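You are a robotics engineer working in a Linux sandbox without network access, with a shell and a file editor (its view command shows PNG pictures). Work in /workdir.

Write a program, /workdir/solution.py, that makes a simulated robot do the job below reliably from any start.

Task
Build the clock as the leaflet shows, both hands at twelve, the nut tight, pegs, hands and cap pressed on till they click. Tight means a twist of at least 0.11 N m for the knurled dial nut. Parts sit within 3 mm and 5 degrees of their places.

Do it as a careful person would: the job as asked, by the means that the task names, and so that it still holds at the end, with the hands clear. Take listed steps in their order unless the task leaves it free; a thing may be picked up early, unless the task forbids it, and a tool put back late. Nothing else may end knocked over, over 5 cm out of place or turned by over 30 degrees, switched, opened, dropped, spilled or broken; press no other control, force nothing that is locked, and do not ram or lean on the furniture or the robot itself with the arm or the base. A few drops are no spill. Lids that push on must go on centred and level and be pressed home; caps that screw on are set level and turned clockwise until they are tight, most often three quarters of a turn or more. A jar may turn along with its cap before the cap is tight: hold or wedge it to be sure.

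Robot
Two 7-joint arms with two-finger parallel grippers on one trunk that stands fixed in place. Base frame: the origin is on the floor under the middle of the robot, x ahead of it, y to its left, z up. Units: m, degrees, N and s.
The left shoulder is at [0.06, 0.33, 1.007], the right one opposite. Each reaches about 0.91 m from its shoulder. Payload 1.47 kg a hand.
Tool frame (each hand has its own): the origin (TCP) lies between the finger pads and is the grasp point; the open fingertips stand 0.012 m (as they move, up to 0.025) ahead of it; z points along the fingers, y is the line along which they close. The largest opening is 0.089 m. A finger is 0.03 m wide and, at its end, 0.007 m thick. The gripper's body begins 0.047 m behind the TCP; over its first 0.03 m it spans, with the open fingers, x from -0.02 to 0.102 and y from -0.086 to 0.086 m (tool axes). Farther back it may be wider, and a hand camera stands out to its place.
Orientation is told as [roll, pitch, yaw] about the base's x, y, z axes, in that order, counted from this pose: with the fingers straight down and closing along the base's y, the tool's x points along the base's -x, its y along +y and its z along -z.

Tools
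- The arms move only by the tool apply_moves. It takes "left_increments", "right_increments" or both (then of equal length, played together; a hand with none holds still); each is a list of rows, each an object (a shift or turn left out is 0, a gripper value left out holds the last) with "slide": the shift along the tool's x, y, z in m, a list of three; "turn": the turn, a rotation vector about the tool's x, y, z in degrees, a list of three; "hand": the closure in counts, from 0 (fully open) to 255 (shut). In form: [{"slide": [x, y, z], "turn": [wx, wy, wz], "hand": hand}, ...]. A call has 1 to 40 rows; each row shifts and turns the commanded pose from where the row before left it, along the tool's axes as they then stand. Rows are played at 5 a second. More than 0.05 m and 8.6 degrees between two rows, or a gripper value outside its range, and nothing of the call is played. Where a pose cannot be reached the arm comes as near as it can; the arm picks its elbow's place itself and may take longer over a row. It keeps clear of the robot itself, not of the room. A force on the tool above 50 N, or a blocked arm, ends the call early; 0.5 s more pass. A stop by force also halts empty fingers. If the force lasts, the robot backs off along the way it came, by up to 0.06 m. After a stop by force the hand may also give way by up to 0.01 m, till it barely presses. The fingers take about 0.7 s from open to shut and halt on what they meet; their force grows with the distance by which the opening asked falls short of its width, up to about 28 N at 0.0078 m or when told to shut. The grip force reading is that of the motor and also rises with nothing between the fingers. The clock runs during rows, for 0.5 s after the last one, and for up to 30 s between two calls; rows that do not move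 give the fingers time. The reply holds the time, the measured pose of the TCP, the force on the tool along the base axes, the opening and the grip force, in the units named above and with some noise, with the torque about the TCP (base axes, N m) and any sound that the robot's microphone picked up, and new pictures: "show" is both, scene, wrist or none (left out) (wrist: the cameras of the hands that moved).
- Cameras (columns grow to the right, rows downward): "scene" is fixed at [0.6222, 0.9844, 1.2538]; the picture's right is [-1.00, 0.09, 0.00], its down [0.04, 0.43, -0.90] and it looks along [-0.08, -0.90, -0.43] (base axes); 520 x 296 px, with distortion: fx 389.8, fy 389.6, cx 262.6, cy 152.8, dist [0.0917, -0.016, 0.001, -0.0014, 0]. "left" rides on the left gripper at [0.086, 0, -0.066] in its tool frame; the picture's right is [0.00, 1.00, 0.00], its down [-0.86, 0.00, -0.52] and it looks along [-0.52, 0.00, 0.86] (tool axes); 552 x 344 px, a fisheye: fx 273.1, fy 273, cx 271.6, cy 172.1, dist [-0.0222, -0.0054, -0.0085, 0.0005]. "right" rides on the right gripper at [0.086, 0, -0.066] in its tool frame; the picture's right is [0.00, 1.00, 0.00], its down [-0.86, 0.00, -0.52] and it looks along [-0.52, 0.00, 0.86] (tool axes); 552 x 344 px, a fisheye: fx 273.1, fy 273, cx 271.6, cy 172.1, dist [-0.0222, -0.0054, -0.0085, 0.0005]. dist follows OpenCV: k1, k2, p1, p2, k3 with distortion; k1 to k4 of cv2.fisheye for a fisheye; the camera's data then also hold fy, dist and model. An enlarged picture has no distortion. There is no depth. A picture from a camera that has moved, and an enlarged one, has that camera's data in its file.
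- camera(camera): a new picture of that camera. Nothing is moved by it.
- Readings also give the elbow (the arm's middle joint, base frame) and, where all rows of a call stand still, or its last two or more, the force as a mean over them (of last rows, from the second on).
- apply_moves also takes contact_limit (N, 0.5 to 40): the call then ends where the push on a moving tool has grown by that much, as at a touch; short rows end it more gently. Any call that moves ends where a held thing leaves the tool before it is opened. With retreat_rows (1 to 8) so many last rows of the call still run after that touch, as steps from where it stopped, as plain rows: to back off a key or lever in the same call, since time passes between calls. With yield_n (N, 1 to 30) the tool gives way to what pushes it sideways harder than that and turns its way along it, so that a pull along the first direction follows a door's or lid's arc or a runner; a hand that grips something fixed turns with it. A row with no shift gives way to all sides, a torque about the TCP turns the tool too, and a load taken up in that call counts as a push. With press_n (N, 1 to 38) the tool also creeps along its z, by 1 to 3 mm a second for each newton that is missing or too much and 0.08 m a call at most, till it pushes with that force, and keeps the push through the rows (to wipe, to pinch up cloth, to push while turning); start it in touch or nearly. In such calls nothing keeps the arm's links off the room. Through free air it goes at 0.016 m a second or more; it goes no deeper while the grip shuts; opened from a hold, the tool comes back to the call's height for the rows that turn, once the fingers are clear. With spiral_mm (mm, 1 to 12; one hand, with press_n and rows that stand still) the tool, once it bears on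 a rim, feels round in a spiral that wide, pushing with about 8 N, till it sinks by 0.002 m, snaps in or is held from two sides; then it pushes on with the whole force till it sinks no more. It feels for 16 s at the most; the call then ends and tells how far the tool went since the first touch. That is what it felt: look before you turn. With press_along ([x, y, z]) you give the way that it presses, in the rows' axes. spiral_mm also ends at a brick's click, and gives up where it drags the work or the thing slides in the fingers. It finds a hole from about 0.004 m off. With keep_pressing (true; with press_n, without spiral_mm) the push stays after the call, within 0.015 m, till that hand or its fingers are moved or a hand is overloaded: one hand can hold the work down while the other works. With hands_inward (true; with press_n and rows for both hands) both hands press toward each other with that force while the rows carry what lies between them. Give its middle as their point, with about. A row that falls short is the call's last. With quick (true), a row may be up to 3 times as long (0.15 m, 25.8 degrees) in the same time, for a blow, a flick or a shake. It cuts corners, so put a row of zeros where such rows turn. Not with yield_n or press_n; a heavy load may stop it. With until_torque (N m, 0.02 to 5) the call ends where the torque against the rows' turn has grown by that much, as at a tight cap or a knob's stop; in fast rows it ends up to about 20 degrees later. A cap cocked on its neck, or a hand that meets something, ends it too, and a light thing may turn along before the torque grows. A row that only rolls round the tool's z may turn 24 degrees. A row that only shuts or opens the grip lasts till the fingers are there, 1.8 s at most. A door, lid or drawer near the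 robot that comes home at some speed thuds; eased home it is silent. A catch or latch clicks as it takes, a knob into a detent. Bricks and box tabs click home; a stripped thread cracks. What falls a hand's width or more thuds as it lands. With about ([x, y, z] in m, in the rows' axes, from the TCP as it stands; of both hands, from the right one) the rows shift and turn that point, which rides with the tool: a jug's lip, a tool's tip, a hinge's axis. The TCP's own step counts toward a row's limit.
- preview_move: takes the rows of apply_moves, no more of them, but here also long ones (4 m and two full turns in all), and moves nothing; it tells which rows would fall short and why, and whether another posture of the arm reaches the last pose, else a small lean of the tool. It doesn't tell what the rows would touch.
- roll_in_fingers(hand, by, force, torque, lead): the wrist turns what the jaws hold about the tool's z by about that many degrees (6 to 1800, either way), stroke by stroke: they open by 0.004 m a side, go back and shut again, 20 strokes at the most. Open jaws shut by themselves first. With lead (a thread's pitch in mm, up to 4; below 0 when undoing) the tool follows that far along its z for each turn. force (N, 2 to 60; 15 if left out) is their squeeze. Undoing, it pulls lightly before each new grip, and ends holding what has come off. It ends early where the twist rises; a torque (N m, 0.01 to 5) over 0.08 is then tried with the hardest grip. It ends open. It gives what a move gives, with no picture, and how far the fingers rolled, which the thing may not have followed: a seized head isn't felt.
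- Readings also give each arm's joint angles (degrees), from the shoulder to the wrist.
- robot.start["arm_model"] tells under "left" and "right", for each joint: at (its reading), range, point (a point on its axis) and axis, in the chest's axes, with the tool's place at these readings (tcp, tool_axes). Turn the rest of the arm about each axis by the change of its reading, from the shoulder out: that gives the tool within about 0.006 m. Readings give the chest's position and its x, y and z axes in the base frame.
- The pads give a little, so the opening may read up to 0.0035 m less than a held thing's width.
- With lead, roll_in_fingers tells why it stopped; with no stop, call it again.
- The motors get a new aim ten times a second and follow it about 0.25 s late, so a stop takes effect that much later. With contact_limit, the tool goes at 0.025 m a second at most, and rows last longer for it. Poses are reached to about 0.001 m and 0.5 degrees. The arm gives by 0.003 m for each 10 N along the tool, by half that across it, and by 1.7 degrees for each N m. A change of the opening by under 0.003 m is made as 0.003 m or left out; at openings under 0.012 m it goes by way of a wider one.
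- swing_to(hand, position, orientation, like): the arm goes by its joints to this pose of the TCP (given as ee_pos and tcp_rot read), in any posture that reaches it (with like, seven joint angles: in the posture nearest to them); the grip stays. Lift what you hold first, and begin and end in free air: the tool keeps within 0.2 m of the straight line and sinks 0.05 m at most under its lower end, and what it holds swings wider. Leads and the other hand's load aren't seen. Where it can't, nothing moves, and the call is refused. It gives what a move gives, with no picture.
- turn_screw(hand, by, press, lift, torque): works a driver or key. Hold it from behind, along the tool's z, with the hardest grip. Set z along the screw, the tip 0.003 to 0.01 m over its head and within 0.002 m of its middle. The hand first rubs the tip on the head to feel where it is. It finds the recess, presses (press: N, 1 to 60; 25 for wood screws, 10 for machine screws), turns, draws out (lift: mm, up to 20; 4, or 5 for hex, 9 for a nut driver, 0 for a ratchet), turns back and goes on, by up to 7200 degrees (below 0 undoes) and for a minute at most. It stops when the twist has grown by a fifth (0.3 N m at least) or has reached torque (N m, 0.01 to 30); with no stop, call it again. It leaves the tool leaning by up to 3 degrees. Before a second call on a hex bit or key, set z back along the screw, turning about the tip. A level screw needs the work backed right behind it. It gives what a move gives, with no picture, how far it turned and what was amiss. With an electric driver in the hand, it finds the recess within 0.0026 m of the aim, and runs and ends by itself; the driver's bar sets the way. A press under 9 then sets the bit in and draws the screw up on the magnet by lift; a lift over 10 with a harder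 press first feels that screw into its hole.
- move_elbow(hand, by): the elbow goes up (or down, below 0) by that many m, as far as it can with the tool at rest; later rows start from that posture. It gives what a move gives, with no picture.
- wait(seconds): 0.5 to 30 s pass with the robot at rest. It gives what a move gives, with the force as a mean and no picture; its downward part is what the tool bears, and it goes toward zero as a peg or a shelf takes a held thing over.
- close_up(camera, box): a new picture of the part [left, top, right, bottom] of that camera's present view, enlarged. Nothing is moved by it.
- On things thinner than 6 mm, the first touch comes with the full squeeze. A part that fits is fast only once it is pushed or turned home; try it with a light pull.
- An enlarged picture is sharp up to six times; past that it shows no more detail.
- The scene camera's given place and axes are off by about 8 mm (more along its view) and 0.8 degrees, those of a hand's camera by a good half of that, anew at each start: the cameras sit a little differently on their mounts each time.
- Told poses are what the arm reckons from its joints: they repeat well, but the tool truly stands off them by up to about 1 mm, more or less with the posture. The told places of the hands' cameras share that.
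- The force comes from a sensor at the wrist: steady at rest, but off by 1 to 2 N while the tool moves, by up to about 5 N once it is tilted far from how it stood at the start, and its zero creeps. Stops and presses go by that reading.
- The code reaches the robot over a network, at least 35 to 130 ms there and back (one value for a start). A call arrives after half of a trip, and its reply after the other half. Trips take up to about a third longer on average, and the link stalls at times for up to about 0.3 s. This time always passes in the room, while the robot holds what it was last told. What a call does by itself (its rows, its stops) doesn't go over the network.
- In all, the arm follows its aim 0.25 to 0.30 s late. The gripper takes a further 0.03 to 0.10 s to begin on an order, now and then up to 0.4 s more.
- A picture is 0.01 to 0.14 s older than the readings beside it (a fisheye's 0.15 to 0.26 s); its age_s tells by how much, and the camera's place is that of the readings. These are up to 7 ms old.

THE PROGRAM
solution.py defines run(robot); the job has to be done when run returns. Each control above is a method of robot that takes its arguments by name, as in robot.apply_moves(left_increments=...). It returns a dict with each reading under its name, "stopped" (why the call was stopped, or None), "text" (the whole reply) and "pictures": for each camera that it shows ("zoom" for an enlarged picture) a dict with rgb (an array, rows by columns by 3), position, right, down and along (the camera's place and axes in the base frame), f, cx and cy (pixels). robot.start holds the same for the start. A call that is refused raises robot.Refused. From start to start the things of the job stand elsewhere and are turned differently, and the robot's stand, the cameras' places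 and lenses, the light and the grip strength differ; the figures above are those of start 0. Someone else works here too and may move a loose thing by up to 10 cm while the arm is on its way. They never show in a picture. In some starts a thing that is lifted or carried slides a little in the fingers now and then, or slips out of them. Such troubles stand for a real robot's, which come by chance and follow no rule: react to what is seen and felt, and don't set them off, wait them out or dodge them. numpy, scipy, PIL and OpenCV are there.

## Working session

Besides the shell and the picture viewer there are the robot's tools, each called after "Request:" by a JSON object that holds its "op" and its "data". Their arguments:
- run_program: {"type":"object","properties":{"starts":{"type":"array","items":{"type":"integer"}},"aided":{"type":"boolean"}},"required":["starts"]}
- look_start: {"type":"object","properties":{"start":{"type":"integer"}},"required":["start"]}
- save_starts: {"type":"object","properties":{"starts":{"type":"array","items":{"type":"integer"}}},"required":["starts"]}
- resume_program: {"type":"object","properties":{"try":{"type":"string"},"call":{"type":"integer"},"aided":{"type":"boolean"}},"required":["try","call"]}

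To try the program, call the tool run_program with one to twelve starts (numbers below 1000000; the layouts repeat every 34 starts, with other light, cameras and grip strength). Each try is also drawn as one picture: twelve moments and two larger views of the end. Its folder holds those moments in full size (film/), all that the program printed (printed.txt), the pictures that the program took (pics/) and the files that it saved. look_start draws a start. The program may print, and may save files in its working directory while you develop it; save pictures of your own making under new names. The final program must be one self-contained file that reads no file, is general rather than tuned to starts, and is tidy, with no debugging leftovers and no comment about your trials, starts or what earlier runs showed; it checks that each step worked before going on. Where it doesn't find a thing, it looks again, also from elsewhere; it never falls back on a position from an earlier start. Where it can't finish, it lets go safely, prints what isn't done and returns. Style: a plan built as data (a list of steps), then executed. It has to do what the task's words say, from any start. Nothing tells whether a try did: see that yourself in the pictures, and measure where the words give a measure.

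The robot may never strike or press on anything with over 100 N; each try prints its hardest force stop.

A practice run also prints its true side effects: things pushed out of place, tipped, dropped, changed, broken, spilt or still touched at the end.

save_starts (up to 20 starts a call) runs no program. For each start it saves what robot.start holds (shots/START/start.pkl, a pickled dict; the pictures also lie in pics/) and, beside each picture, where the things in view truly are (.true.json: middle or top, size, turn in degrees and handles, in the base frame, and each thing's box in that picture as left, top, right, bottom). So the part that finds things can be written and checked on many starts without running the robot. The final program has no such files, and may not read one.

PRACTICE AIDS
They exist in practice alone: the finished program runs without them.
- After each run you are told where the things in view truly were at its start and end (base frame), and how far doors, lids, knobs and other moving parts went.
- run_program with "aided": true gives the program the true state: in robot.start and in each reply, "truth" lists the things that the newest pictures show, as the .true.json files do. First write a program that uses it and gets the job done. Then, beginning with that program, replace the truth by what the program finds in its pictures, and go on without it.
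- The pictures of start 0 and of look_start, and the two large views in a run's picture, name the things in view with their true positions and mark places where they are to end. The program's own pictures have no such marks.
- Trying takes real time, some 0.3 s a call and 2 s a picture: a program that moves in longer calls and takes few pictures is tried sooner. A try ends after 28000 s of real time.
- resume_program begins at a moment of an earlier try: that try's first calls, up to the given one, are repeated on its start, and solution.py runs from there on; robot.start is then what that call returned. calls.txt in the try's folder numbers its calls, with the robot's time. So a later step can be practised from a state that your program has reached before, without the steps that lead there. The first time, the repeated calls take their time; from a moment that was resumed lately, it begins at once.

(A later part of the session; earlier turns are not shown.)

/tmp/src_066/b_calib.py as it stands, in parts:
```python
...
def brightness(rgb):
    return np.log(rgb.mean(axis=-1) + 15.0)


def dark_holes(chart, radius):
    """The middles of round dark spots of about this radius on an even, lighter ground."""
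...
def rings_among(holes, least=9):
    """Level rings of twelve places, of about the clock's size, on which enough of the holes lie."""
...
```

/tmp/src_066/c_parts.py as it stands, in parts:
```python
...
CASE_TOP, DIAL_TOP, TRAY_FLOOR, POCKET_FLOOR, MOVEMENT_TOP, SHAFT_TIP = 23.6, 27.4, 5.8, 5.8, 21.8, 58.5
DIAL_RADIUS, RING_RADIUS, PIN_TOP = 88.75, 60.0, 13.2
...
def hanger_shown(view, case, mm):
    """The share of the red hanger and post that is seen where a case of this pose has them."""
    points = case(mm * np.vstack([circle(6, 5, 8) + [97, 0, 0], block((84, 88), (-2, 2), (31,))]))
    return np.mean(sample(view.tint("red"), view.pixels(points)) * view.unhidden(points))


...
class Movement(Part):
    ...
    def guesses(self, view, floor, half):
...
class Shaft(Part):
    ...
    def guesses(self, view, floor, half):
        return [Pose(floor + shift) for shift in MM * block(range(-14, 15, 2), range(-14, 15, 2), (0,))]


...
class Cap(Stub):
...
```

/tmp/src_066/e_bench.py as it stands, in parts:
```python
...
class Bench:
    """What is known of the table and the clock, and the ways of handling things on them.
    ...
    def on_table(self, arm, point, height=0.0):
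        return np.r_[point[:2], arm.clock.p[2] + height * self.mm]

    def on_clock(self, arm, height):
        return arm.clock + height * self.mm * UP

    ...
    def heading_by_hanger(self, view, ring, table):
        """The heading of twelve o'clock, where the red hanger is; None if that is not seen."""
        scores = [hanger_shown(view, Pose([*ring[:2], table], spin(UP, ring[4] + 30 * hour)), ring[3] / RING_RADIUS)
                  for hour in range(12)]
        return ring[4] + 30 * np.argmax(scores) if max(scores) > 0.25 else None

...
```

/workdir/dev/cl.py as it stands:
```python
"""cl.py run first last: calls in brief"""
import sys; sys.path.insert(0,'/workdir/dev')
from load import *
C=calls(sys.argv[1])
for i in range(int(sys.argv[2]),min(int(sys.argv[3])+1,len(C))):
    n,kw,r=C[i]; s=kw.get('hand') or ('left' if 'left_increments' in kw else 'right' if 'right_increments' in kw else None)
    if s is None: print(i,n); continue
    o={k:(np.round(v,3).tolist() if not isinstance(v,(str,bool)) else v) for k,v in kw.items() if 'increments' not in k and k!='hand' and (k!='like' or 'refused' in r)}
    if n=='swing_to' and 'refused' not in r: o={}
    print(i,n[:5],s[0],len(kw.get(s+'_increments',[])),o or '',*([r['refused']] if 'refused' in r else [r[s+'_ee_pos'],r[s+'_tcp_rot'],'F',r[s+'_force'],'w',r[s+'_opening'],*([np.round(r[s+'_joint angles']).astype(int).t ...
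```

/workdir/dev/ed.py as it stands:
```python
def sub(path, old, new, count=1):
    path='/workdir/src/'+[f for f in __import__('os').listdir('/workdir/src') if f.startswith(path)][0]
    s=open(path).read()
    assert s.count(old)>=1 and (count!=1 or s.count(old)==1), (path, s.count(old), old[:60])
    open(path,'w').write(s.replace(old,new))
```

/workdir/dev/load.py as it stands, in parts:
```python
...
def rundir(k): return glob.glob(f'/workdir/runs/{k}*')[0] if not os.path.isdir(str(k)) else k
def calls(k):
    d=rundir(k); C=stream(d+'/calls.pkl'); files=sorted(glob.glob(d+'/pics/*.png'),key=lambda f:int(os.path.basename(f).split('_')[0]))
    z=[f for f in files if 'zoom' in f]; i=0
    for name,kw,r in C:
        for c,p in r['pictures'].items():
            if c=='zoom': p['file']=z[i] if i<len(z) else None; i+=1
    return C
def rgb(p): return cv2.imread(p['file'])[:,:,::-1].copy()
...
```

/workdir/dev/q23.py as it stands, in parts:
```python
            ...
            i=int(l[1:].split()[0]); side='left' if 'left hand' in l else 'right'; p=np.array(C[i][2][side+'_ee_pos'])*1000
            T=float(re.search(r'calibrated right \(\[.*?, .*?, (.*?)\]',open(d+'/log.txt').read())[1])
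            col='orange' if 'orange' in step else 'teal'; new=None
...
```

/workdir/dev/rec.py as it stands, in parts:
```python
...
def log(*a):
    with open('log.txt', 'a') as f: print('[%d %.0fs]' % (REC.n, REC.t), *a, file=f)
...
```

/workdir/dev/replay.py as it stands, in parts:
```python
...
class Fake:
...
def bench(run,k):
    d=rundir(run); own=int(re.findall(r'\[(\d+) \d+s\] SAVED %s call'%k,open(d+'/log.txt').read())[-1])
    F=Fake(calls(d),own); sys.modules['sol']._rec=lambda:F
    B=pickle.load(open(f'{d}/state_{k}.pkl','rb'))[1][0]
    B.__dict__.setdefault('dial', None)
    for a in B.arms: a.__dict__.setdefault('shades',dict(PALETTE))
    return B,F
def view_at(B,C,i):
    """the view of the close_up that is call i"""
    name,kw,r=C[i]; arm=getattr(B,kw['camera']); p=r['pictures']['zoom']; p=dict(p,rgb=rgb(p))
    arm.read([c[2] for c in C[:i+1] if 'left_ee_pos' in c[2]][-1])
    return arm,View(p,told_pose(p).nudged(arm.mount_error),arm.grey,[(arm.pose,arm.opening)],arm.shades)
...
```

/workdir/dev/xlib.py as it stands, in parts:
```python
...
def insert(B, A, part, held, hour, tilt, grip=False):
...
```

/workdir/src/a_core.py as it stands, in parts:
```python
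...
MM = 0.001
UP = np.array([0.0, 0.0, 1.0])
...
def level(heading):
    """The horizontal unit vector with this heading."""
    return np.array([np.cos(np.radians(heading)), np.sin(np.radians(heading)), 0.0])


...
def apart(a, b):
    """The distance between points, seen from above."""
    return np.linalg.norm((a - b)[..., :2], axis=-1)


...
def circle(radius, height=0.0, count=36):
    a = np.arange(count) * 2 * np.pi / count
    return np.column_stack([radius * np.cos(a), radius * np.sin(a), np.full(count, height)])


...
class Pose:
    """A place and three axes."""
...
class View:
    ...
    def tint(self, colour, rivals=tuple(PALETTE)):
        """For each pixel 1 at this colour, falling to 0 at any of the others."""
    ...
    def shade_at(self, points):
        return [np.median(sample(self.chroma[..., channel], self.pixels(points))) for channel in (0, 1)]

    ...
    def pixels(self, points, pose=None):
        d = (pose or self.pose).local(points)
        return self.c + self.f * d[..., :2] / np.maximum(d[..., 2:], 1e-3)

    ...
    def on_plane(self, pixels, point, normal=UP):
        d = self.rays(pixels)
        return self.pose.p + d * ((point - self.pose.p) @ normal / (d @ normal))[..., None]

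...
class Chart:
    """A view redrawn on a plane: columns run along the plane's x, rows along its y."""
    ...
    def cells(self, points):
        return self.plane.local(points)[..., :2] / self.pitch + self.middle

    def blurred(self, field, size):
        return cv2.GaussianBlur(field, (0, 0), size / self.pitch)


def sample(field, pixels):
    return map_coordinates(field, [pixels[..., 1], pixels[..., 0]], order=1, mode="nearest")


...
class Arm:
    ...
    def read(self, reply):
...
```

```bash
cd /workdir; cat dev/q24.py; cat dev/q22.py; sed -n 1,60p dev/replay.py; ls runs/066_start177/pics | wc -l; ls runs/066_start177/pics | sed -n 1,30p; python dev/cl.py 066_start177 1709 1727 | cut -c1-150
```

```text
"""replays the rubber inspections"""
import sys,time; sys.path.insert(0,'/workdir/dev')
from replay import *
pins=[]
g['log']=lambda *a: pins.append(a[0].split()[-1]) if 'pin' in a[0] else None
for d in sorted(sum([glob.glob('/workdir/runs/%s*'%p) for p in sys.argv[1:]],[])):
    run=os.path.basename(d)
    if not os.path.exists(d+'/state_4.pkl'): continue
    B,F=bench(run,4); C=F.C; k=None; part=RubberWasher(B.mm); n=0; out=[]
    for l in open(d+'/log.txt'):
        m=re.search(r'===== (\d+)',l)
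        if m: k=int(m.group(1))
        if k==4 and '] inspect' in l and n<int(os.environ.get("N",3)):
            n+=1; i=int(l[1:].split()[0]); ix=[j for j in range(i-14,i+1) if C[j][0]=='close_up'][-3:]
            av=[view_at(B,C,j) for j in ix]; arm=av[0][0]; views=[v for _,v in av]
            spot=np.array(eval(re.search(r'\((\[.*?\])',l).group(1)))/1000; pins.clear()
            S=part.sightings(views,B.on_table(arm,spot),0.025,B.rests_at(arm,part,spot),4)[:1]
            for p,q in S:
                pins.clear(); part.may_rest(views[-1],p,0)
                out.append('%.0f %s > %.0f %.2f %.0f pin %s d %.1f'%((spot[2]-arm.clock.p[2])/B.mm,' '.join(l.split()[-2:]),(p.p[2]-arm.clock.p[2])/B.mm,q,part.likeness(views,p),pins[0],apart(p.p,spot)*1000))
            if not S: out.append(' '.join(l.split()[-2:])+' > none')
    print(run.replace('start',''),' | '.join(out))
"""q22.py run:first:camera:count ... the next close-ups of a camera"""
import sys; sys.path.insert(0,'/workdir/dev')
from load import *
rows=[]
for a in sys.argv[1:]:
    run,first,cam,n=a.split(':'); C=calls(run); ims=[]
    for i in range(int(first),len(C)):
        if C[i][0]=='close_up' and C[i][1]['camera']==cam:
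            im=cv2.resize(rgb(C[i][2]['pictures']['zoom']),(250,250),interpolation=cv2.INTER_AREA); im=((im/255.)**0.7*255).astype(np.uint8)
            cv2.putText(im,str(i),(3,14),0,0.5,(255,255,0),1); ims.append(im)
            if len(ims)==int(n): break
    rows.append(np.hstack(ims))
cv2.imwrite('/workdir/v/a.png',np.vstack(rows)[...,::-1])
"""replay recorded replies from a saved state"""
import sys,re; sys.path.insert(0,'/workdir/dev')
from load import *
g=program(); globals().update({k:v for k,v in g.items() if k!='__name__'})
np.set_printoptions(precision=2,suppress=True,linewidth=190)
mm3=lambda v: np.round(np.asarray(v)*1000,1).tolist()
pstr=lambda pose:(mm3(pose.p), np.round(Rotation.from_matrix(pose.R).as_rotvec(degrees=True), 1).tolist())
g.update(trace=lambda *a:None,traced=lambda:"",log=lambda *a:None,show=lambda *a:None,keep=lambda *a,**k:None,mm3=mm3,pstr=pstr)
class End(Exception): pass
class Fake:
    class Refused(Exception): pass
    def __init__(s,C,i): s.C=C; s.i=i; s.start=C[0][2]
    def __getattr__(s,name):
        if name.startswith('__'): raise AttributeError(name)
        def call(**kw):
            s.i+=1
            if s.i>=len(s.C) or s.C[s.i][0]!=name: raise End(s.i)
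            r=dict(s.C[s.i][2]); r['pictures']={c:dict(p,rgb=rgb(p)) for c,p in r['pictures'].items() if c=='zoom'}
            return r
        return call
def bench(run,k):
    d=rundir(run); own=int(re.findall(r'\[(\d+) \d+s\] SAVED %s call'%k,open(d+'/log.txt').read())[-1])
    F=Fake(calls(d),own); sys.modules['sol']._rec=lambda:F
    B=pickle.load(open(f'{d}/state_{k}.pkl','rb'))[1][0]
    B.__dict__.setdefault('dial', None)
    for a in B.arms: a.__dict__.setdefault('shades',dict(PALETTE))
    return B,F
def view_at(B,C,i):
    """the view of the close_up that is call i"""
    name,kw,r=C[i]; arm=getattr(B,kw['camera']); p=r['pictures']['zoom']; p=dict(p,rgb=rgb(p))
    arm.read([c[2] for c in C[:i+1] if 'left_ee_pos' in c[2]][-1])
    return arm,View(p,told_pose(p).nudged(arm.mount_error),arm.grey,[(arm.pose,arm.opening)],arm.shades)
JET=cv2.applyColorMap(np.arange(256,dtype=np.uint8)[None],cv2.COLORMAP_JET)[0,:,::-1].tolist()
def topview(pose,part,things,tool=None,opening=0,size=400):
    im=np.zeros((size,size,3),np.uint8); px=lambda P:np.round(size/2-(P-pose.p)[...,[1,0]]*size/0.08).astype(np.int32)
    z0=np.vstack(part.solid(pose))[:,2].min()
    for P in things[np.argsort(things[:,2])]:
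        h=(P[2]-z0)*1000; c=JET[int(np.clip(h*9,0,255))]
        cv2.rectangle(im,px(P)-3,px(P)+3,c,-1)
    for s in part.solid(pose): cv2.polylines(im,[cv2.convexHull(px(s))],True,(255,255,255),1)
    if tool is not None:
        for b in finger_boxes(opening)[[0,3]]: cv2.polylines(im,[cv2.convexHull(px(tool(block(*b.T))))],True,(255,0,255),1)
    return im
1540
000_left.json
000_left.png
000_right.json
000_right.png
000_scene.json
000_scene.png
006_zoom.json
006_zoom.png
009_zoom.json
009_zoom.png
013_zoom.json
013_zoom.png
017_zoom.json
017_zoom.png
020_zoom.json
020_zoom.png
029_zoom.json
029_zoom.png
032_zoom.json
032_zoom.png
036_zoom.json
036_zoom.png
040_zoom.json
040_zoom.png
043_zoom.json
043_zoom.png
052_zoom.json
052_zoom.png
055_zoom.json
055_zoom.png
1709 close_up
1710 swing r 0  [0.5579, -0.249, 0.9484] [-0.1, 15.9, -170.6] F [0.0, 0.5, 0.0] w 0.0201 
1711 apply r 4  [0.5578, -0.2517, 0.9472] [-0.1, 15.9, -170.6] F [0.0, 0.4, 0.0] w 0.0201 
1712 close_up
1713 swing r 0  [0.6098, -0.1567, 0.8646] [0.1, 17.0, -173.2] F [-0.1, 0.4, 0.2] w 0.0201 
1714 apply r 5  [0.6099, -0.1572, 0.8396] [0.1, 17.1, -173.2] F [0.1, 0.5, 0.1] w 0.0201 
1715 close_up
1716 apply r 2  [0.61, -0.1572, 0.8654] [0.1, 17.1, -173.2] F [0.0, 0.3, -0.2] w 0.0201 
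1717 swing r 0  [0.6375, -0.3758, 0.8653] [-0.2, 16.9, -173.3] F [-0.4, 0.5, 0.0] w 0.0201 
1718 apply r 5  [0.6372, -0.3745, 0.8392] [0.3, 17.2, -173.1] F [-0.1, 0.3, 0.2] w 0.0201 
1719 close_up
1720 apply r 2  [0.6375, -0.3749, 0.8649] [0.3, 17.2, -173.1] F [0.2, 0.4, -0.1] w 0.0201 
1721 swing r 0  [0.6252, -0.2656, 0.8698] [-0.1, 16.2, -173.4] F [-0.2, 0.4, -0.1] w 0.0201 
1722 apply r 4  [0.6262, -0.2664, 0.8698] [0.1, 15.7, -172.9] F [0.0, 0.4, 0.0] w 0.0201 
1723 close_up
1724 swing r 0  [0.4867, -0.2019, 0.9482] [0.0, 16.1, -162.9] F [0.1, 0.0, -0.1] w 0.0201 
1725 apply r 4  [0.4847, -0.2009, 0.9481] [0.1, 16.1, -162.9] F [-0.1, 0.3, 0.1] w 0.0201 
1726 close_up
1727 swing r 0  [0.6038, -0.1541, 0.8655] [-0.2, 16.8, -172.9] F [-0.4, 0.2, 0.0] w 0.0201 
```

```bash
cd /workdir; python dev/q22.py 066_start177:1712:right:5 066_start177:1:left:5; cat > dev/q25.py <<'EOF'
import sys; sys.path.insert(0,'/workdir/dev')
from replay import *
B,F=bench('066_start177',22); C=F.C; part=Cap(B.mm)
print(B.right.grey,B.left.grey,B.right.shades)
for i in (1712,1715,1719,1723):
    arm,v=view_at(B,C,i); p=Pose([0.685,-0.254,0.7375])
    pts=p(circle(3,9)*B.mm)
    print(i,v.shade_at(pts),np.median(sample(v.tint('yellow'),v.pixels(pts))),[np.median(sample(v.rgb[...,c],v.pixels(pts))) for c in range(3)])
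    print([len(part.guesses(v,B.on_table(arm,p.p,r),0.025)) for r in part.rests])
EOF
python dev/q25.py
```

```text
[1.02 1.04 0.94] [1.04 1.03 0.93] {'grey': (0.0, 0.0), 'wood': (0.19, 0.21), 'orange': (np.float32(0.37673512), np.float32(0.17558663)), 'yellow': (0.21, 0.48), 'red': (0.54, 0.0), 'teal': (np.float32(-0.48878634), np.float32(0.043761846)), 'blue': (-0.23, -0.34)}
1712 [np.float32(0.22211652), np.float32(0.33502227)] 0.46897042 [np.float32(229.18419), np.float32(175.67961), np.float32(95.45592)]
[13, 13]
1715 [np.float32(0.25777444), np.float32(0.35425538)] 0.54939795 [np.float32(195.0289), np.float32(141.5279), np.float32(68.00205)]
[13, 13]
1719 [np.float32(0.19845948), np.float32(0.26487815)] 0.20508088 [np.float32(240.89594), np.float32(189.62555), np.float32(121.23724)]
[1, 1]
1723 [np.float32(0.20279181), np.float32(0.2523187)] 0.15801656 [np.float32(229.40112), np.float32(180.61668), np.float32(119.90027)]
[0, 0]
```

View /workdir/v/a.png

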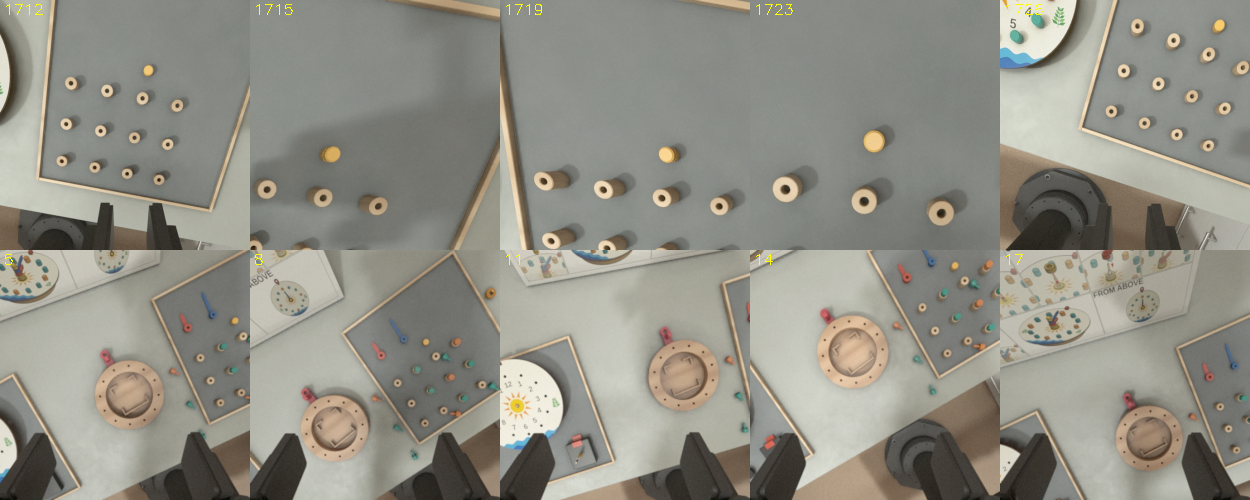

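```bash
cd /workdir; cat > dev/q25.py <<'EOF'
import sys; sys.path.insert(0,'/workdir/dev')
from replay import *
f=lambda v:'(%.2f %.2f)'%tuple(v)
for d in sorted(sum([glob.glob('/workdir/runs/%s*'%p) for p in sys.argv[1:]],[])):
    run=os.path.basename(d)
    if not os.path.exists(d+'/state_22.pkl'): continue
    B,F=bench(run,22); C=F.C; k=None; out=''
    L=open(d+'/log.txt').read().split('\n')
    i=[int(l[1:].split()[0]) for l in L if 'calibrated right' in l][0]
    B0,_=bench(run,1); arm,v=view_at(B0,C,i)
    case=v.shade_at(arm.clock(circle(67,CASE_TOP)*B.mm)); hang=v.shade_at(arm.clock(B.mm*(circle(6,5,8)+[97,0,0])))
    out+='grey %s case %s hanger %s %.2f'%(arm.grey,f(case),f(hang),hanger_shown(v,arm.clock,B.mm))
    for l in L:
        m=re.search(r'===== (\d+)',l)
        if m: k=int(m.group(1))
        if k==22 and ('] inspect' in l or '177' in run and '1726' in l and 'spot' in l):
            i=int(l[1:].split()[0])
            if '177' in run: i=1723; spot=np.array([0.685,-0.254,0.7375])
            else: spot=np.array(eval(re.search(r'\((\[.*?\])',l).group(1)))/1000
            ix=[j for j in range(i-14,i+1) if C[j][0]=='close_up'][-3:]
            for j in ix:
                arm,v=view_at(B,C,j); out+=' '+f(v.shade_at(spot+circle(3,8)*B.mm))
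            m=(np.linalg.norm(v.chroma,axis=2)>0.12)&(v.rgb[...,0]>150)
            out+=' wood '+f(np.median(v.chroma[m],axis=0))+' tray '+f(np.median(v.chroma.reshape(-1,2),axis=0))+' '+' '.join(l.split()[-3:])
            break
    print(run.replace('start',''),out)
EOF
python dev/q25.py 053 061 066
```

```text
053_74 grey [0.98 1.02 1.  ] case (0.23 0.15) hanger (0.61 -0.06) 1.00 (0.24 0.43) (0.22 0.41) (0.21 0.32) wood (0.18 0.18) tray (-0.02 -0.03) 0 0.94 21.2
053_75 grey [1.03 0.97 1.  ] case (0.21 0.11) hanger (0.58 -0.11) 0.99 (0.21 0.60) (0.18 0.47) (0.16 0.38) wood (0.16 0.21) tray (-0.03 -0.03) 1 0.91 26.9
053_76 grey [0.95 1.06 0.99] case (0.20 0.18) hanger (0.58 0.00) 1.00 (0.28 0.58) (0.23 0.52) (0.21 0.41) wood (0.17 0.27) tray (-0.01 -0.00) 1 0.91 28.3
053_77 grey [1.03 1.   0.97] case (0.18 0.16) hanger (0.53 0.02) 0.92 (0.26 0.41) (0.24 0.35) (0.22 0.28) wood (0.17 0.19) tray (-0.01 -0.02) 1 0.81 16.1
053_78 grey [0.96 1.02 1.03] case (0.25 0.19) hanger (0.65 -0.03) 1.00 (0.29 0.56) (0.27 0.54) (0.25 0.43) wood (0.19 0.23) tray (-0.01 -0.02) 1 0.89 27.6
053_79 grey [1.   1.03 0.97] case (0.15 0.19) hanger (0.50 0.11) 0.61 (0.27 0.53) (0.24 0.51) (0.22 0.38) wood (0.15 0.20) tray (-0.01 -0.01) 2 0.93 28.6
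053_80 grey [0.94 1.01 1.05] case (0.16 0.20) hanger (0.53 0.09) 0.72 (0.24 0.44) (0.21 0.41) (0.19 0.30) wood (0.18 0.23) tray (-0.03 0.00) 1 0.95 19.5
053_81 grey [1.01 0.99 1.  ] case (0.18 0.21) hanger (0.56 0.10) 0.72 (0.20 0.61) (0.18 0.58) (0.18 0.46) wood (0.18 0.19) tray (-0.01 -0.02) 1 0.96 31.4
053_82 grey [1.01 1.01 0.98] case (0.22 0.20) hanger (0.64 -0.01) 1.00 (0.24 0.56) (0.23 0.51) (0.21 0.37) wood (0.16 0.26) tray (-0.03 -0.02) 1 0.98 27.0
053_83 grey [1.01 1.02 0.97] case (0.18 0.20) hanger (0.56 0.08) 0.78 (0.24 0.56) (0.20 0.48) (0.18 0.38) wood (0.17 0.19) tray (-0.03 -0.03) 0 0.97 26.5
053_84 grey [0.99 1.   1.01] case (0.20 0.23) hanger (0.62 0.06) 0.93 (0.13 0.62) (0.12 0.54) (0.12 0.46) wood (0.11 0.27) tray (-0.03 -0.01) 0 0.94 32.7
053_85 grey [0.96 1.06 0.98] case (0.18 0.19) hanger (0.56 0.07) 0.82 (0.23 0.64) (0.17 0.50) (0.15 0.40) wood (0.13 0.28) tray (-0.02 -0.05) 1 0.97 31.5
061_147 grey [0.96 0.99 1.05] case (0.23 0.14) hanger (0.62 -0.07) 1.00 (0.29 0.56) (0.27 0.54) (0.25 0.42) wood (0.19 0.28) tray (-0.01 -0.03) 0 0.99 29.7
061_148 grey [1.   1.02 0.98] case (0.21 0.13) hanger (0.57 -0.08) 0.99 (0.25 0.54) (0.22 0.48) (0.21 0.40) wood (0.17 0.19) tray (0.00 -0.00) 1 0.9 27.6
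061_149 grey [1.   1.02 0.98] case (0.19 0.26) hanger (0.60 0.11) 0.74 (0.28 0.51) (0.26 0.48) (0.24 0.40) wood (0.17 0.30) tray (-0.02 -0.01) 0 0.99 25.6
061_150 grey [1.07 0.98 0.95] case (0.18 0.20) hanger (0.56 0.06) 0.83 (0.31 0.48) (0.26 0.41) (0.24 0.30) wood (0.18 0.15) tray (-0.03 -0.04) 1 0.97 18.5
061_151 grey [0.98 1.03 0.99] case (0.21 0.14) hanger (0.57 -0.05) 1.00 (-0.01 0.01) (0.18 0.47) (0.17 0.38) wood (0.18 0.18) tray (-0.04 -0.01) 90 0.58 25.2
061_152 grey [0.97 1.04 0.99] case (0.17 0.23) hanger (0.54 0.14) 0.62 (0.30 0.48) (0.28 0.42) (0.27 0.36) wood (0.17 0.17) tray (0.00 0.00) 1 0.96 21.1
061_155 grey [1.03 1.   0.97] case (0.20 0.26) hanger (0.61 0.13) 0.71 (0.23 0.63) (0.18 0.57) (0.12 0.50) wood (0.17 0.20) tray (-0.02 -0.01) 1 0.89 30.5
061_170 grey [1.   1.01 0.98] case (0.15 0.22) hanger (0.52 0.14) 0.56 (0.16 0.63) (0.13 0.55) (0.13 0.45) wood (0.13 0.23) tray (-0.01 -0.03) 1 0.94 30.2
066_172 grey [1.01 1.01 0.99] case (0.21 0.23) hanger (0.63 0.08) 0.90 (0.24 0.46) (0.22 0.36) (0.20 0.30) wood (0.14 0.22) tray (-0.02 -0.05) 2 0.89 20.4
066_173 grey [0.99 1.02 0.99] case (0.20 0.26) hanger (0.59 0.16) 0.60 (0.25 0.69) (0.23 0.68) (0.23 0.56) wood (0.16 0.24) tray (-0.00 -0.04) 2 0.97 31.6
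066_174 grey [1.07 0.99 0.94] case (0.15 0.13) hanger (0.54 -0.05) 0.97 (0.28 0.45) (0.24 0.40) (0.19 0.28) wood (0.14 0.16) tray (-0.05 -0.03) 2 0.98 18.0
066_175 grey [0.97 1.01 1.02] case (0.18 0.28) hanger (0.60 0.16) 0.60 (0.20 0.70) (0.18 0.66) (0.17 0.55) wood (0.17 0.55) tray (-0.03 -0.02) 2 0.97 33.0
066_176 grey [1.11 0.97 0.92] case (0.22 0.19) hanger (0.64 -0.01) 1.00 (0.27 0.51) (0.24 0.47) (0.22 0.36) wood (0.16 0.18) tray (-0.03 -0.02) 1 0.96 26.6
066_177 grey [1.02 1.04 0.94] case (0.20 0.13) hanger (0.54 -0.04) 0.99 (0.26 0.36) (0.20 0.27) (0.20 0.25) wood (0.15 0.14) tray (-0.02 -0.03) 743.3] 0.85 17.4
066_178 grey [1.07 1.02 0.91] case (0.16 0.30) hanger (0.57 0.21) 0.41 (0.30 0.58) (0.24 0.50) (0.22 0.42) wood (0.16 0.33) tray (-0.01 0.01) 0 0.95 27.2
066_179 grey [1.   1.02 0.98] case (0.19 0.15) hanger (0.56 -0.00) 0.99 (0.17 0.57) (0.12 0.47) (0.10 0.36) wood (0.17 0.21) tray (-0.03 -0.02) 1 0.9 28.1
066_180 grey [1.01 1.02 0.98] case (0.16 0.20) hanger (0.52 0.11) 0.65 (0.28 0.61) (0.26 0.55) (0.24 0.43) wood (0.19 0.25) tray (-0.01 -0.03) 1 0.96 29.1
066_181 grey [1.04 0.98 0.99] case (0.16 0.18) hanger (0.54 0.04) 0.88 (0.25 0.56) (0.22 0.52) (0.21 0.44) wood (0.16 0.18) tray (-0.02 0.00) 1 0.97 32.5
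066_182 grey [0.99 1.   1.01] case (0.21 0.20) hanger (0.61 0.02) 1.00 (0.26 0.40) (0.24 0.37) (0.22 0.28) wood (0.17 0.18) tray (-0.01 0.01) 1 0.95 15.8
066_183 grey [1.   1.02 0.98] case (0.17 0.18) hanger (0.53 0.05) 0.84 (0.19 0.60) (0.17 0.52) (0.16 0.43) wood (0.18 0.21) tray (-0.03 -0.01) 2 0.96 30.4
```

```bash
cd /workdir; sed -n 1,159p src/b_calib.py; cat > dev/q26.py <<'EOF'
import sys; sys.path.insert(0,'/workdir/dev')
from replay import *
for run in sys.argv[1:]:
    C=calls(rundir(run)); B=Bench(Fake(C,0))
    for i in [j for j in range(len(C)) if C[j][0]=='close_up'][:int(os.environ.get('N',5))]:
        arm,v=view_at(B,C,i); spot=B.right.clock.p+[0,0,0.02]
        H=dark_holes(Chart(v,Pose(spot),0.22,0.5*MM),2.7*MM); R=rings_among(H,8)
        print(run,i,len(H),np.sort(apart(H,np.array([0.656,0,0])))[:16]*1000,[(r,B.heading_by_hanger(v,r,r[2]-CASE_TOP*MM)) for r in R])
EOF
python dev/q26.py 066_start177
```

```text
# ---------------------------------------------------------------- holes

def brightness(rgb):
    return np.log(rgb.mean(axis=-1) + 15.0)


def dark_holes(chart, radius):
    """The middles of round dark spots of about this radius on an even, lighter ground."""
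    light = chart.blurred(brightness(chart.rgb), 0.25 * MM)
    depth = chart.blurred(light, 2.0 * radius) - chart.blurred(light, 0.5 * radius)
    spokes = circle(1.0, count=24)[:, :2]
    size, found = radius / chart.pitch, []
    for middle in peaks(depth * chart.valid, 0.15, size)[:150]:
        around = middle + 1.6 * size * spokes
        ground = sample(light, around)
        if sample(chart.valid, around).min() < 0.5 or np.percentile(ground, 15) - sample(light, middle[None]) < 0.3:
            continue
        plain, width = -np.exp(light), size
        for _ in range(2):
            offsets, _ = falling_edges(plain, middle + width * spokes, spokes, 0.5 * size)
            terms, kept = np.column_stack([spokes, np.ones(len(spokes))]), np.ones(len(spokes), bool)
            for _ in range(3):
                change = np.linalg.lstsq(terms[kept], offsets[kept], rcond=None)[0]
                misfit = np.abs(offsets - terms @ change)
                kept = misfit <= np.percentile(misfit, 75)
            middle, width = middle + change[:2], width + change[2]
        if 0.7 < width / size < 1.35 and np.median(misfit) < 0.08 * size:
            found.append(middle)
    return chart.points(np.reshape(found, (-1, 2)))


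def ring_places(ring):
    """The twelve places of a ring given as x, y, z, radius and heading of the first place."""
    return ring[:3] + ring[3] * np.array([level(ring[4] - 30 * hour) for hour in range(12)])


def rings_among(holes, least=9):
    """Level rings of twelve places, of about the clock's size, on which enough of the holes lie."""
    flat, rings = holes[:, 0] + 1j * holes[:, 1], []
    hours = np.exp(2j * np.pi * np.arange(12) / 12)
    for a in flat:
        for b in flat[(abs(flat - a) > 0.024) & (abs(flat - a) < 0.042)]:
            spoke = (b - a) / (hours[1] - 1)
            middle = a - spoke
            if any(abs(middle - complex(*ring[:2])) < 0.02 for ring in rings):
                continue
            for slack in (0.006, 0.003):
                gaps = abs((middle + spoke * hours)[:, None] - flat)
                seen = gaps.min(axis=1) < slack
                if seen.sum() < least:
                    break
                terms = np.column_stack([np.ones(seen.sum()), hours[seen]])
                middle, spoke = np.linalg.lstsq(terms, flat[gaps.argmin(axis=1)[seen]], rcond=None)[0]
            else:
                rings.append(np.array([middle.real, middle.imag, holes[0, 2], abs(spoke),
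                                       np.degrees(np.angle(spoke))]))
    return rings


def match(places, holes, slack):
    """Pairs of places and holes that lie near each other: their two lists of indices."""
    if not len(holes):
        return np.zeros(0, int), np.zeros(0, int)
    gaps = np.linalg.norm(places[:, None] - holes, axis=2)
    near = np.nonzero(gaps.min(axis=1) < slack)[0]
    return near, gaps.argmin(axis=1)[near]


# ---------------------------------------------------------------- calibration

# Straight stretches of a finger's outline: tool x, distance from the pad, distance from the tip.
FINGER_EDGES = MM * np.array([[[-14.62, -0.05, -28.0], [-14.62, -0.05, -8.0]],
                              [[-9.0, -0.06, -1.44], [9.0, -0.06, -1.44]],
                              [[15.55, 3.0, -2.24], [15.55, 6.2, -2.24]],
                              [[15.86, 6.89, -11.0], [15.86, 6.89, -6.0]]])


def on_finger(points, opening, sign):
    return (points + [0.0, opening / 2, tip_reach(opening)]) * [1, sign, 1]


def finger_marks(view, opening, reach):
    """Pixels on the fingers' straight edges: (finger, edge, pixels) for each edge that is seen."""
    dark = -cv2.GaussianBlur(view.rgb.mean(axis=2), (0, 0), 0.8)
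    marks = []
    for sign in (-1, 1):
        inside = view.pixels(on_finger(MM * np.array([0.0, 4.0, -12.0]), opening, sign))
        for edge in FINGER_EDGES:
            pixels = view.pixels(on_finger(np.linspace(*edge, 8), opening, sign))
            if not view.shows(pixels, 12).all():
                continue
            normal = unit((pixels[-1] - pixels[0]) @ [[0, 1], [-1, 0]])
            normal *= np.sign(normal @ (pixels.mean(axis=0) - inside))
            offsets, slopes = falling_edges(dark, pixels, np.tile(normal, (8, 1)), reach)
            pixels = pixels + offsets[:, None] * normal
            good = (slopes > 10) & (sample(dark, pixels - 4 * normal) > -70)
            marks.append((sign, edge, pixels[good]))
    return marks


def solve_mount(arm, ring, sightings, finger_views):
    """Fits the camera's error on its mount, and the ring, to the holes and the fingers seen."""
    told_mount = arm.told_mount

    def misfits(x, marks):
        error, places = x[5:11], ring_places(x[:5])
        parts = [(view.pixels(places[hours], told.nudged(error)) - pixels).ravel() / 2
                 for view, told, hours, pixels in sightings]
        parts.append(error / np.repeat([6 * MM, 0.008], 3))
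        for (view, opening), change, seen in zip(finger_views, x[11:], marks):
            parts.append([change / (0.03 * MM if opening > WIDEST - MM else 0.3 * MM)])
            for sign, edge, pixels in seen:
                a, b = view.pixels(on_finger(edge, opening + change, sign), told_mount.nudged(error))
                parts.append((pixels - a) @ unit((b - a) @ [[0, 1], [-1, 0]]))
        return np.concatenate(parts)

    x, marks = np.r_[ring, arm.mount_error, np.zeros(len(finger_views))], [[] for _ in finger_views]
    steps = np.r_[[MM] * 4, 1.0, [MM] * (len(x) - 5)]
    for reach in (2.5 * MM, 1.0 * MM, 0.4 * MM, None):
        x = least_squares(misfits, x, x_scale=steps, loss="soft_l1", args=(marks,)).x
        if reach:
            for view, _ in finger_views:
                view.pose = told_mount.nudged(x[5:11])
            marks = [finger_marks(view, opening + change, reach * view.f / 0.11)
                     for (view, opening), change in zip(finger_views, x[11:])]
    count = sum(len(pixels) for seen in marks for _, _, pixels in seen)
    left = np.abs(misfits(x, marks))
    holes = sum(pixels.size for _, _, _, pixels in sightings)
    if count < 80 or np.percentile(left[:holes], 95) > 1.5 or np.median(left[holes:]) > 0.6:
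        raise Trouble("the camera's place on the hand is unsure")
    return x[:5], x[5:11]


def calibrate(arm, ring):
    """Finds how the camera sits on the hand, and returns the case's ring of holes."""
    bearing, sightings, finger_views = arm.bearing(ring[:3]), [], []
    for shift, distance, swing, tilt in ((0.0, 0.30, 0, 25), (0.05, 0.26, 0, 25), (-0.05, 0.26, 0, 25),
                                         (0.0, 0.26, 30, 35), (0.0, 0.26, -30, 35), (0.0, 0.20, 0, 25)):
        arm.move(arm.aim(ring[:3] + shift * level(bearing + 90), distance, bearing + swing, tilt), rest=3)
        picture = arm.picture(arm.pose.local(ring[:3]), 0.085)
        told = told_pose(picture)
        arm.told_mounts.append(arm.pose.inverse() @ told)
        view = View(picture, told.nudged(arm.mount_error))
        holes = dark_holes(Chart(view, Pose(ring[:3]), 0.11, 0.3 * MM), 0.042 * ring[3])
        for seen in rings_among(holes, 7)[:1]:
            seen[4] = ring[4] + wrap(seen[4] - ring[4], 30)
            hours, found = match(ring_places(seen), holes, 2 * MM)
            sightings.append((view, told, hours, view.pixels(holes[found])))
    for opening, sides, radius in ((0.014, [0], 0.025), (0.044, [0], 0.04), (WIDEST, [-1, 1], 0.03)):
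        arm.jaws(opening)
        for side in sides:
            middle = [0.0, side * opening / 2, tip_reach(opening) - 0.008]
            finger_views.append((arm.hand_view(middle, radius), arm.opening))
    if len(sightings) < 4:
        raise Trouble("the case's holes are not seen well enough")
    ring, arm.mount_error = solve_mount(arm, ring, sightings, finger_views)
    return ringTraceback (most recent call last):
  File "/workdir/dev/q26.py", line 4, in <module>
    C=calls(rundir(run)); B=Bench(Fake(C,0))
                            ~~~~~^^^^^^^^^^^
  File "/workdir/src/e_bench.py", line 16, in __init__
    self.left, self.right = self.arms = Arm(robot, "left"), Arm(robot, "right")
                                        ~~~^^^^^^^^^^^^^^^
  File "/workdir/src/a_core.py", line 415, in __init__
    self.frame_size = np.array(robot.start["pictures"][side]["rgb"].shape[1::-1])
                               ~~~~~~~~~~~~~~~~~~~~~~~~~~~~~^^^^^^^
KeyError: 'rgb'
```

```bash
cd /workdir; cat > dev/q26.py <<'EOF'
import sys; sys.path.insert(0,'/workdir/dev')
from replay import *
for d in sorted(sum([glob.glob('/workdir/runs/%s*'%p) for p in sys.argv[1:]],[])):
    run=os.path.basename(d)
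    if not os.path.exists(d+'/state_1.pkl'): continue
    B,F=bench(run,1); C=F.C; out=[]
    for side in ('left','right'):
      for i in [j for j in range(len(C)) if C[j][0]=='close_up' and C[j][1]['camera']==side][:int(os.environ.get('N',1))]:
        arm,v=view_at(B,C,i); spot=np.array([0.68,0,0.76]); mid=v.on_plane(v.pixels(B.on_clock(arm,CASE_TOP).p),spot)
        ch=Chart(v,Pose(spot),0.22,0.5*MM); radius=2.7*MM
        H=dark_holes(ch,radius); R=rings_among(H,8)
        light = ch.blurred(brightness(ch.rgb), 0.25 * MM)
        depth = ch.blurred(light, 2.0 * radius) - ch.blurred(light, 0.5 * radius)
        P=np.array([arm.clock(B.mm*(RING_RADIUS*level(30*h)+CASE_TOP*UP)) for h in range(12)]); cells=ch.cells(v.on_plane(v.pixels(P),spot))
        dep=sample(cv2.dilate(depth,np.ones((7,7))),cells)
        con=[np.percentile(sample(light,c+1.6*5.4*circle(1,count=24)[:,:2]),15)-sample(cv2.erode(light,np.ones((5,5))),c[None])[0] for c in cells]
        out.append('%s %d/%d rings %d depth %.2f con %.2f'%(side[0],(abs(apart(H,mid)-0.06*B.mm/MM)<0.008).sum(),len(H),len(R),np.median(dep),np.median(con)))
    print(run.replace('start',''),'k %.2f'%(B.mm/MM),' | '.join(out))
EOF
N=5 python dev/q26.py 066_start177; python dev/q26.py 053 061 066
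```

```text
066_177 k 0.98 l 5/14 rings 0 depth 0.47 con 1.07 | l 0/14 rings 0 depth 0.50 con 1.19 | l 1/2 rings 0 depth 0.50 con 1.11 | l 7/14 rings 0 depth 0.49 con 1.09 | l 0/8 rings 0 depth 0.49 con 1.17 | r 12/24 rings 1 depth 0.69 con 1.42 | r 12/12 rings 1 depth 0.77 con 1.29 | r 12/12 rings 1 depth 0.75 con 1.29 | r 12/12 rings 1 depth 0.85 con 1.40 | r 12/13 rings 1 depth 0.78 con 1.34
053_74 k 1.11 l 12/14 rings 1 depth 0.82 con 1.35 | r 12/13 rings 1 depth 0.87 con 1.40
053_75 k 0.98 l 12/23 rings 1 depth 0.92 con 1.72 | r 12/25 rings 1 depth 0.86 con 1.56
053_76 k 1.03 l 12/17 rings 1 depth 0.62 con 1.28 | r 12/20 rings 1 depth 0.96 con 1.65
053_77 k 1.05 l 12/18 rings 1 depth 0.88 con 1.51 | r 12/18 rings 1 depth 0.63 con 1.28
053_78 k 1.02 l 12/16 rings 1 depth 0.82 con 1.36 | r 12/12 rings 1 depth 0.79 con 1.46
053_79 k 1.09 l 12/17 rings 1 depth 0.81 con 1.37 | r 12/16 rings 1 depth 0.89 con 1.56
053_80 k 1.02 l 12/20 rings 1 depth 0.94 con 1.66 | r 12/22 rings 1 depth 0.60 con 1.29
053_81 k 1.03 l 12/24 rings 1 depth 0.83 con 1.45 | r 10/22 rings 1 depth 0.55 con 1.20
053_82 k 1.01 l 12/14 rings 1 depth 0.79 con 1.43 | r 12/21 rings 1 depth 0.87 con 1.55
053_83 k 0.98 l 12/13 rings 1 depth 0.69 con 1.27 | r 12/14 rings 1 depth 0.67 con 1.38
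053_84 k 1.09 l 12/16 rings 1 depth 0.92 con 1.50 | r 12/15 rings 1 depth 0.88 con 1.43
053_85 k 1.09 l 12/16 rings 1 depth 0.79 con 1.46 | r 12/18 rings 1 depth 0.86 con 1.46
061_146 k 1.03 l 12/15 rings 1 depth 0.62 con 1.21 | r 12/12 rings 1 depth 0.93 con 1.54
061_147 k 1.09 l 12/16 rings 1 depth 0.76 con 1.31 | r 12/17 rings 1 depth 0.90 con 1.43
061_148 k 1.01 l 12/19 rings 1 depth 0.69 con 1.44 | r 12/19 rings 1 depth 0.90 con 1.61
061_149 k 1.03 l 12/26 rings 1 depth 0.81 con 1.36 | r 12/27 rings 1 depth 0.85 con 1.51
061_150 k 1.00 l 12/15 rings 1 depth 0.75 con 1.49 | r 12/20 rings 1 depth 0.79 con 1.39
061_151 k 0.98 l 6/6 rings 0 depth 0.51 con 1.13 | r 12/14 rings 1 depth 0.76 con 1.42
061_152 k 1.09 l 12/16 rings 1 depth 0.92 con 1.52 | r 12/15 rings 1 depth 0.90 con 1.45
061_153 k 1.10 l 12/16 rings 1 depth 1.02 con 1.60 | r 12/16 rings 1 depth 0.76 con 1.36
061_154 k 1.13 l 12/16 rings 1 depth 1.08 con 1.65 | r 12/16 rings 1 depth 0.97 con 1.55
061_155 k 1.00 l 12/24 rings 1 depth 0.90 con 1.64 | r 12/18 rings 1 depth 0.72 con 1.39
061_170 k 1.01 l 12/20 rings 1 depth 0.86 con 1.53 | r 12/19 rings 1 depth 0.84 con 1.52
061_171 k 1.00 l 12/15 rings 1 depth 0.94 con 1.60 | r 12/15 rings 1 depth 0.74 con 1.36
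066_172 k 1.10 l 9/23 rings 1 depth 1.02 con 1.69 | r 12/26 rings 1 depth 0.69 con 1.30
066_173 k 1.01 l 12/14 rings 1 depth 0.65 con 1.22 | r 12/12 rings 1 depth 0.87 con 1.50
066_174 k 1.06 l 12/15 rings 1 depth 0.65 con 1.24 | r 12/13 rings 1 depth 0.78 con 1.34
066_175 k 1.06 l 12/12 rings 1 depth 0.89 con 1.38 | r 12/12 rings 1 depth 0.87 con 1.45
066_176 k 1.10 l 12/16 rings 1 depth 0.87 con 1.39 | r 12/14 rings 1 depth 0.83 con 1.40
066_177 k 0.98 l 5/14 rings 0 depth 0.47 con 1.07 | r 12/24 rings 1 depth 0.69 con 1.42
066_178 k 1.03 l 12/18 rings 1 depth 0.67 con 1.36 | r 12/18 rings 1 depth 0.78 con 1.41
066_179 k 1.04 l 12/17 rings 1 depth 0.81 con 1.44 | r 12/16 rings 1 depth 0.87 con 1.50
066_180 k 1.02 l 12/13 rings 1 depth 0.61 con 1.25 | r 12/12 rings 1 depth 0.80 con 1.37
066_181 k 1.09 l 12/17 rings 1 depth 0.78 con 1.39 | r 12/14 rings 1 depth 0.89 con 1.47
066_182 k 1.01 l 12/19 rings 1 depth 0.74 con 1.48 | r 12/21 rings 1 depth 0.76 con 1.43
066_183 k 1.03 l 12/26 rings 1 depth 0.69 con 1.40 | r 12/26 rings 1 depth 0.76 con 1.43
```

```bash
cd /workdir; cp src/b_calib.py /tmp/b.py; python - <<'EOF'
import sys; sys.path.insert(0,'/workdir/dev')
from ed import sub
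sub('b','''        if 0.7 < width / size < 1.35''','''        if depth[int(middle[1]),int(middle[0])]>0.4: print('%.2f/%.2f'%(width/size,np.median(misfit)/size),end=' ')
        if 0.7 < width / size < 1.35''')
EOF
python dev/q26.py 066_start177 061_start151 053_start81 053_start75; cp /tmp/b.py src/b_calib.py; grep -n "dark_holes(" src/*
```

```text
0.88/0.01 0.90/0.03 0.88/0.02 0.89/0.02 0.89/0.03 0.91/0.03 0.92/0.02 1.03/0.02 0.89/0.02 1.00/0.02 0.98/0.03 1.00/0.02 0.89/0.02 0.88/0.01 1.03/0.02 0.93/0.02 0.92/0.02 0.92/0.05 0.93/0.02 0.69/0.07 0.73/0.03 0.92/0.04 0.90/0.04 0.87/0.02 0.89/0.02 0.89/0.03 0.89/0.02 0.90/0.02 0.90/0.02 0.90/0.02 1.01/0.04 0.90/0.02 0.99/0.04 0.88/0.03 0.89/0.02 0.92/0.02 1.01/0.02 0.95/0.02 0.93/0.02 1.01/0.02 0.80/0.10 0.81/0.11 0.91/0.06 0.95/0.04 0.83/0.10 0.70/0.08 0.64/0.11 0.86/0.10 0.90/0.06 0.91/0.04 0.69/0.03 053_75 k 0.98 l 12/23 rings 1 depth 0.92 con 1.72 | r 12/25 rings 1 depth 0.86 con 1.56
0.91/0.01 0.90/0.02 0.90/0.02 0.90/0.01 0.91/0.02 0.92/0.02 0.90/0.01 0.94/0.04 0.92/0.02 1.03/0.03 1.04/0.02 1.03/0.02 0.93/0.02 0.93/0.01 1.11/0.09 0.53/0.06 0.96/0.02 0.78/0.09 0.91/0.05 0.89/0.12 0.90/0.07 0.88/0.20 0.96/0.04 0.85/0.07 0.86/0.05 0.72/0.01 0.71/0.02 0.71/0.02 0.72/0.02 0.67/0.03 0.71/0.04 0.76/0.02 0.69/0.03 0.74/0.03 0.77/0.03 0.76/0.02 0.81/0.01 0.87/0.03 0.90/0.03 053_81 k 1.03 l 12/24 rings 1 depth 0.83 con 1.45 | r 10/22 rings 1 depth 0.55 con 1.20
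0.69/0.02 0.70/0.04 0.70/0.02 0.68/0.02 0.72/0.02 0.71/0.02 0.67/0.02 0.67/0.03 0.69/0.03 0.73/0.02 0.73/0.11 0.78/0.02 0.74/0.02 1.21/0.16 0.87/0.03 0.85/0.02 0.85/0.02 0.86/0.01 0.87/0.02 0.86/0.02 0.87/0.02 0.86/0.02 0.87/0.01 0.88/0.02 0.89/0.02 0.86/0.01 0.89/0.06 1.35/0.23 0.95/0.17 0.71/0.08 061_151 k 0.98 l 6/6 rings 0 depth 0.51 con 1.13 | r 12/14 rings 1 depth 0.76 con 1.42
0.62/0.04 0.69/0.04 0.67/0.03 0.68/0.04 0.69/0.02 0.63/0.01 0.66/0.03 0.85/0.02 0.83/0.02 0.72/0.02 0.88/0.03 0.73/0.02 0.72/0.05 0.81/0.02 0.79/0.03 0.83/0.02 0.82/0.02 0.82/0.02 0.82/0.03 0.92/0.02 0.84/0.01 0.84/0.02 0.84/0.03 0.83/0.02 0.85/0.02 0.92/0.02 0.85/0.02 0.95/0.02 0.85/0.01 0.98/0.01 1.02/0.03 0.85/0.02 0.72/0.12 0.76/0.08 0.53/0.06 0.79/0.08 1.30/0.11 0.89/0.07 0.93/0.06 0.66/0.03 066_177 k 0.98 l 5/14 rings 0 depth 0.47 con 1.07 | r 12/24 rings 1 depth 0.69 con 1.42
src/b_calib.py:9:def dark_holes(chart, radius):
src/b_calib.py:146:        holes = dark_holes(Chart(view, Pose(ring[:3]), 0.11, 0.3 * MM), 0.042 * ring[3])
src/c_parts.py:211:            seen = dark_holes(Chart(view, face, 0.1, 0.3 * MM), 2.9 * self.mm)
src/c_parts.py:220:        holes = dark_holes(Chart(view, Pose(floor + self.thickness * self.mm * UP), half, 0.5 * MM), 2.9 * self.mm)
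src/e_bench.py:92:            for ring in rings_among(dark_holes(Chart(view, Pose(spot), 0.22, 0.5 * MM), 2.7 * MM), 8):
src/e_bench.py:115:        marks = [dark_holes(Chart(view, Pose(face), 0.22, 0.5 * MM), 2.75 * self.mm)]
src/f_steps.py:413:        holes = dark_holes(Chart(view, Pose(hole), 0.01, 0.15 * MM), 2.9 * bench.mm)
```

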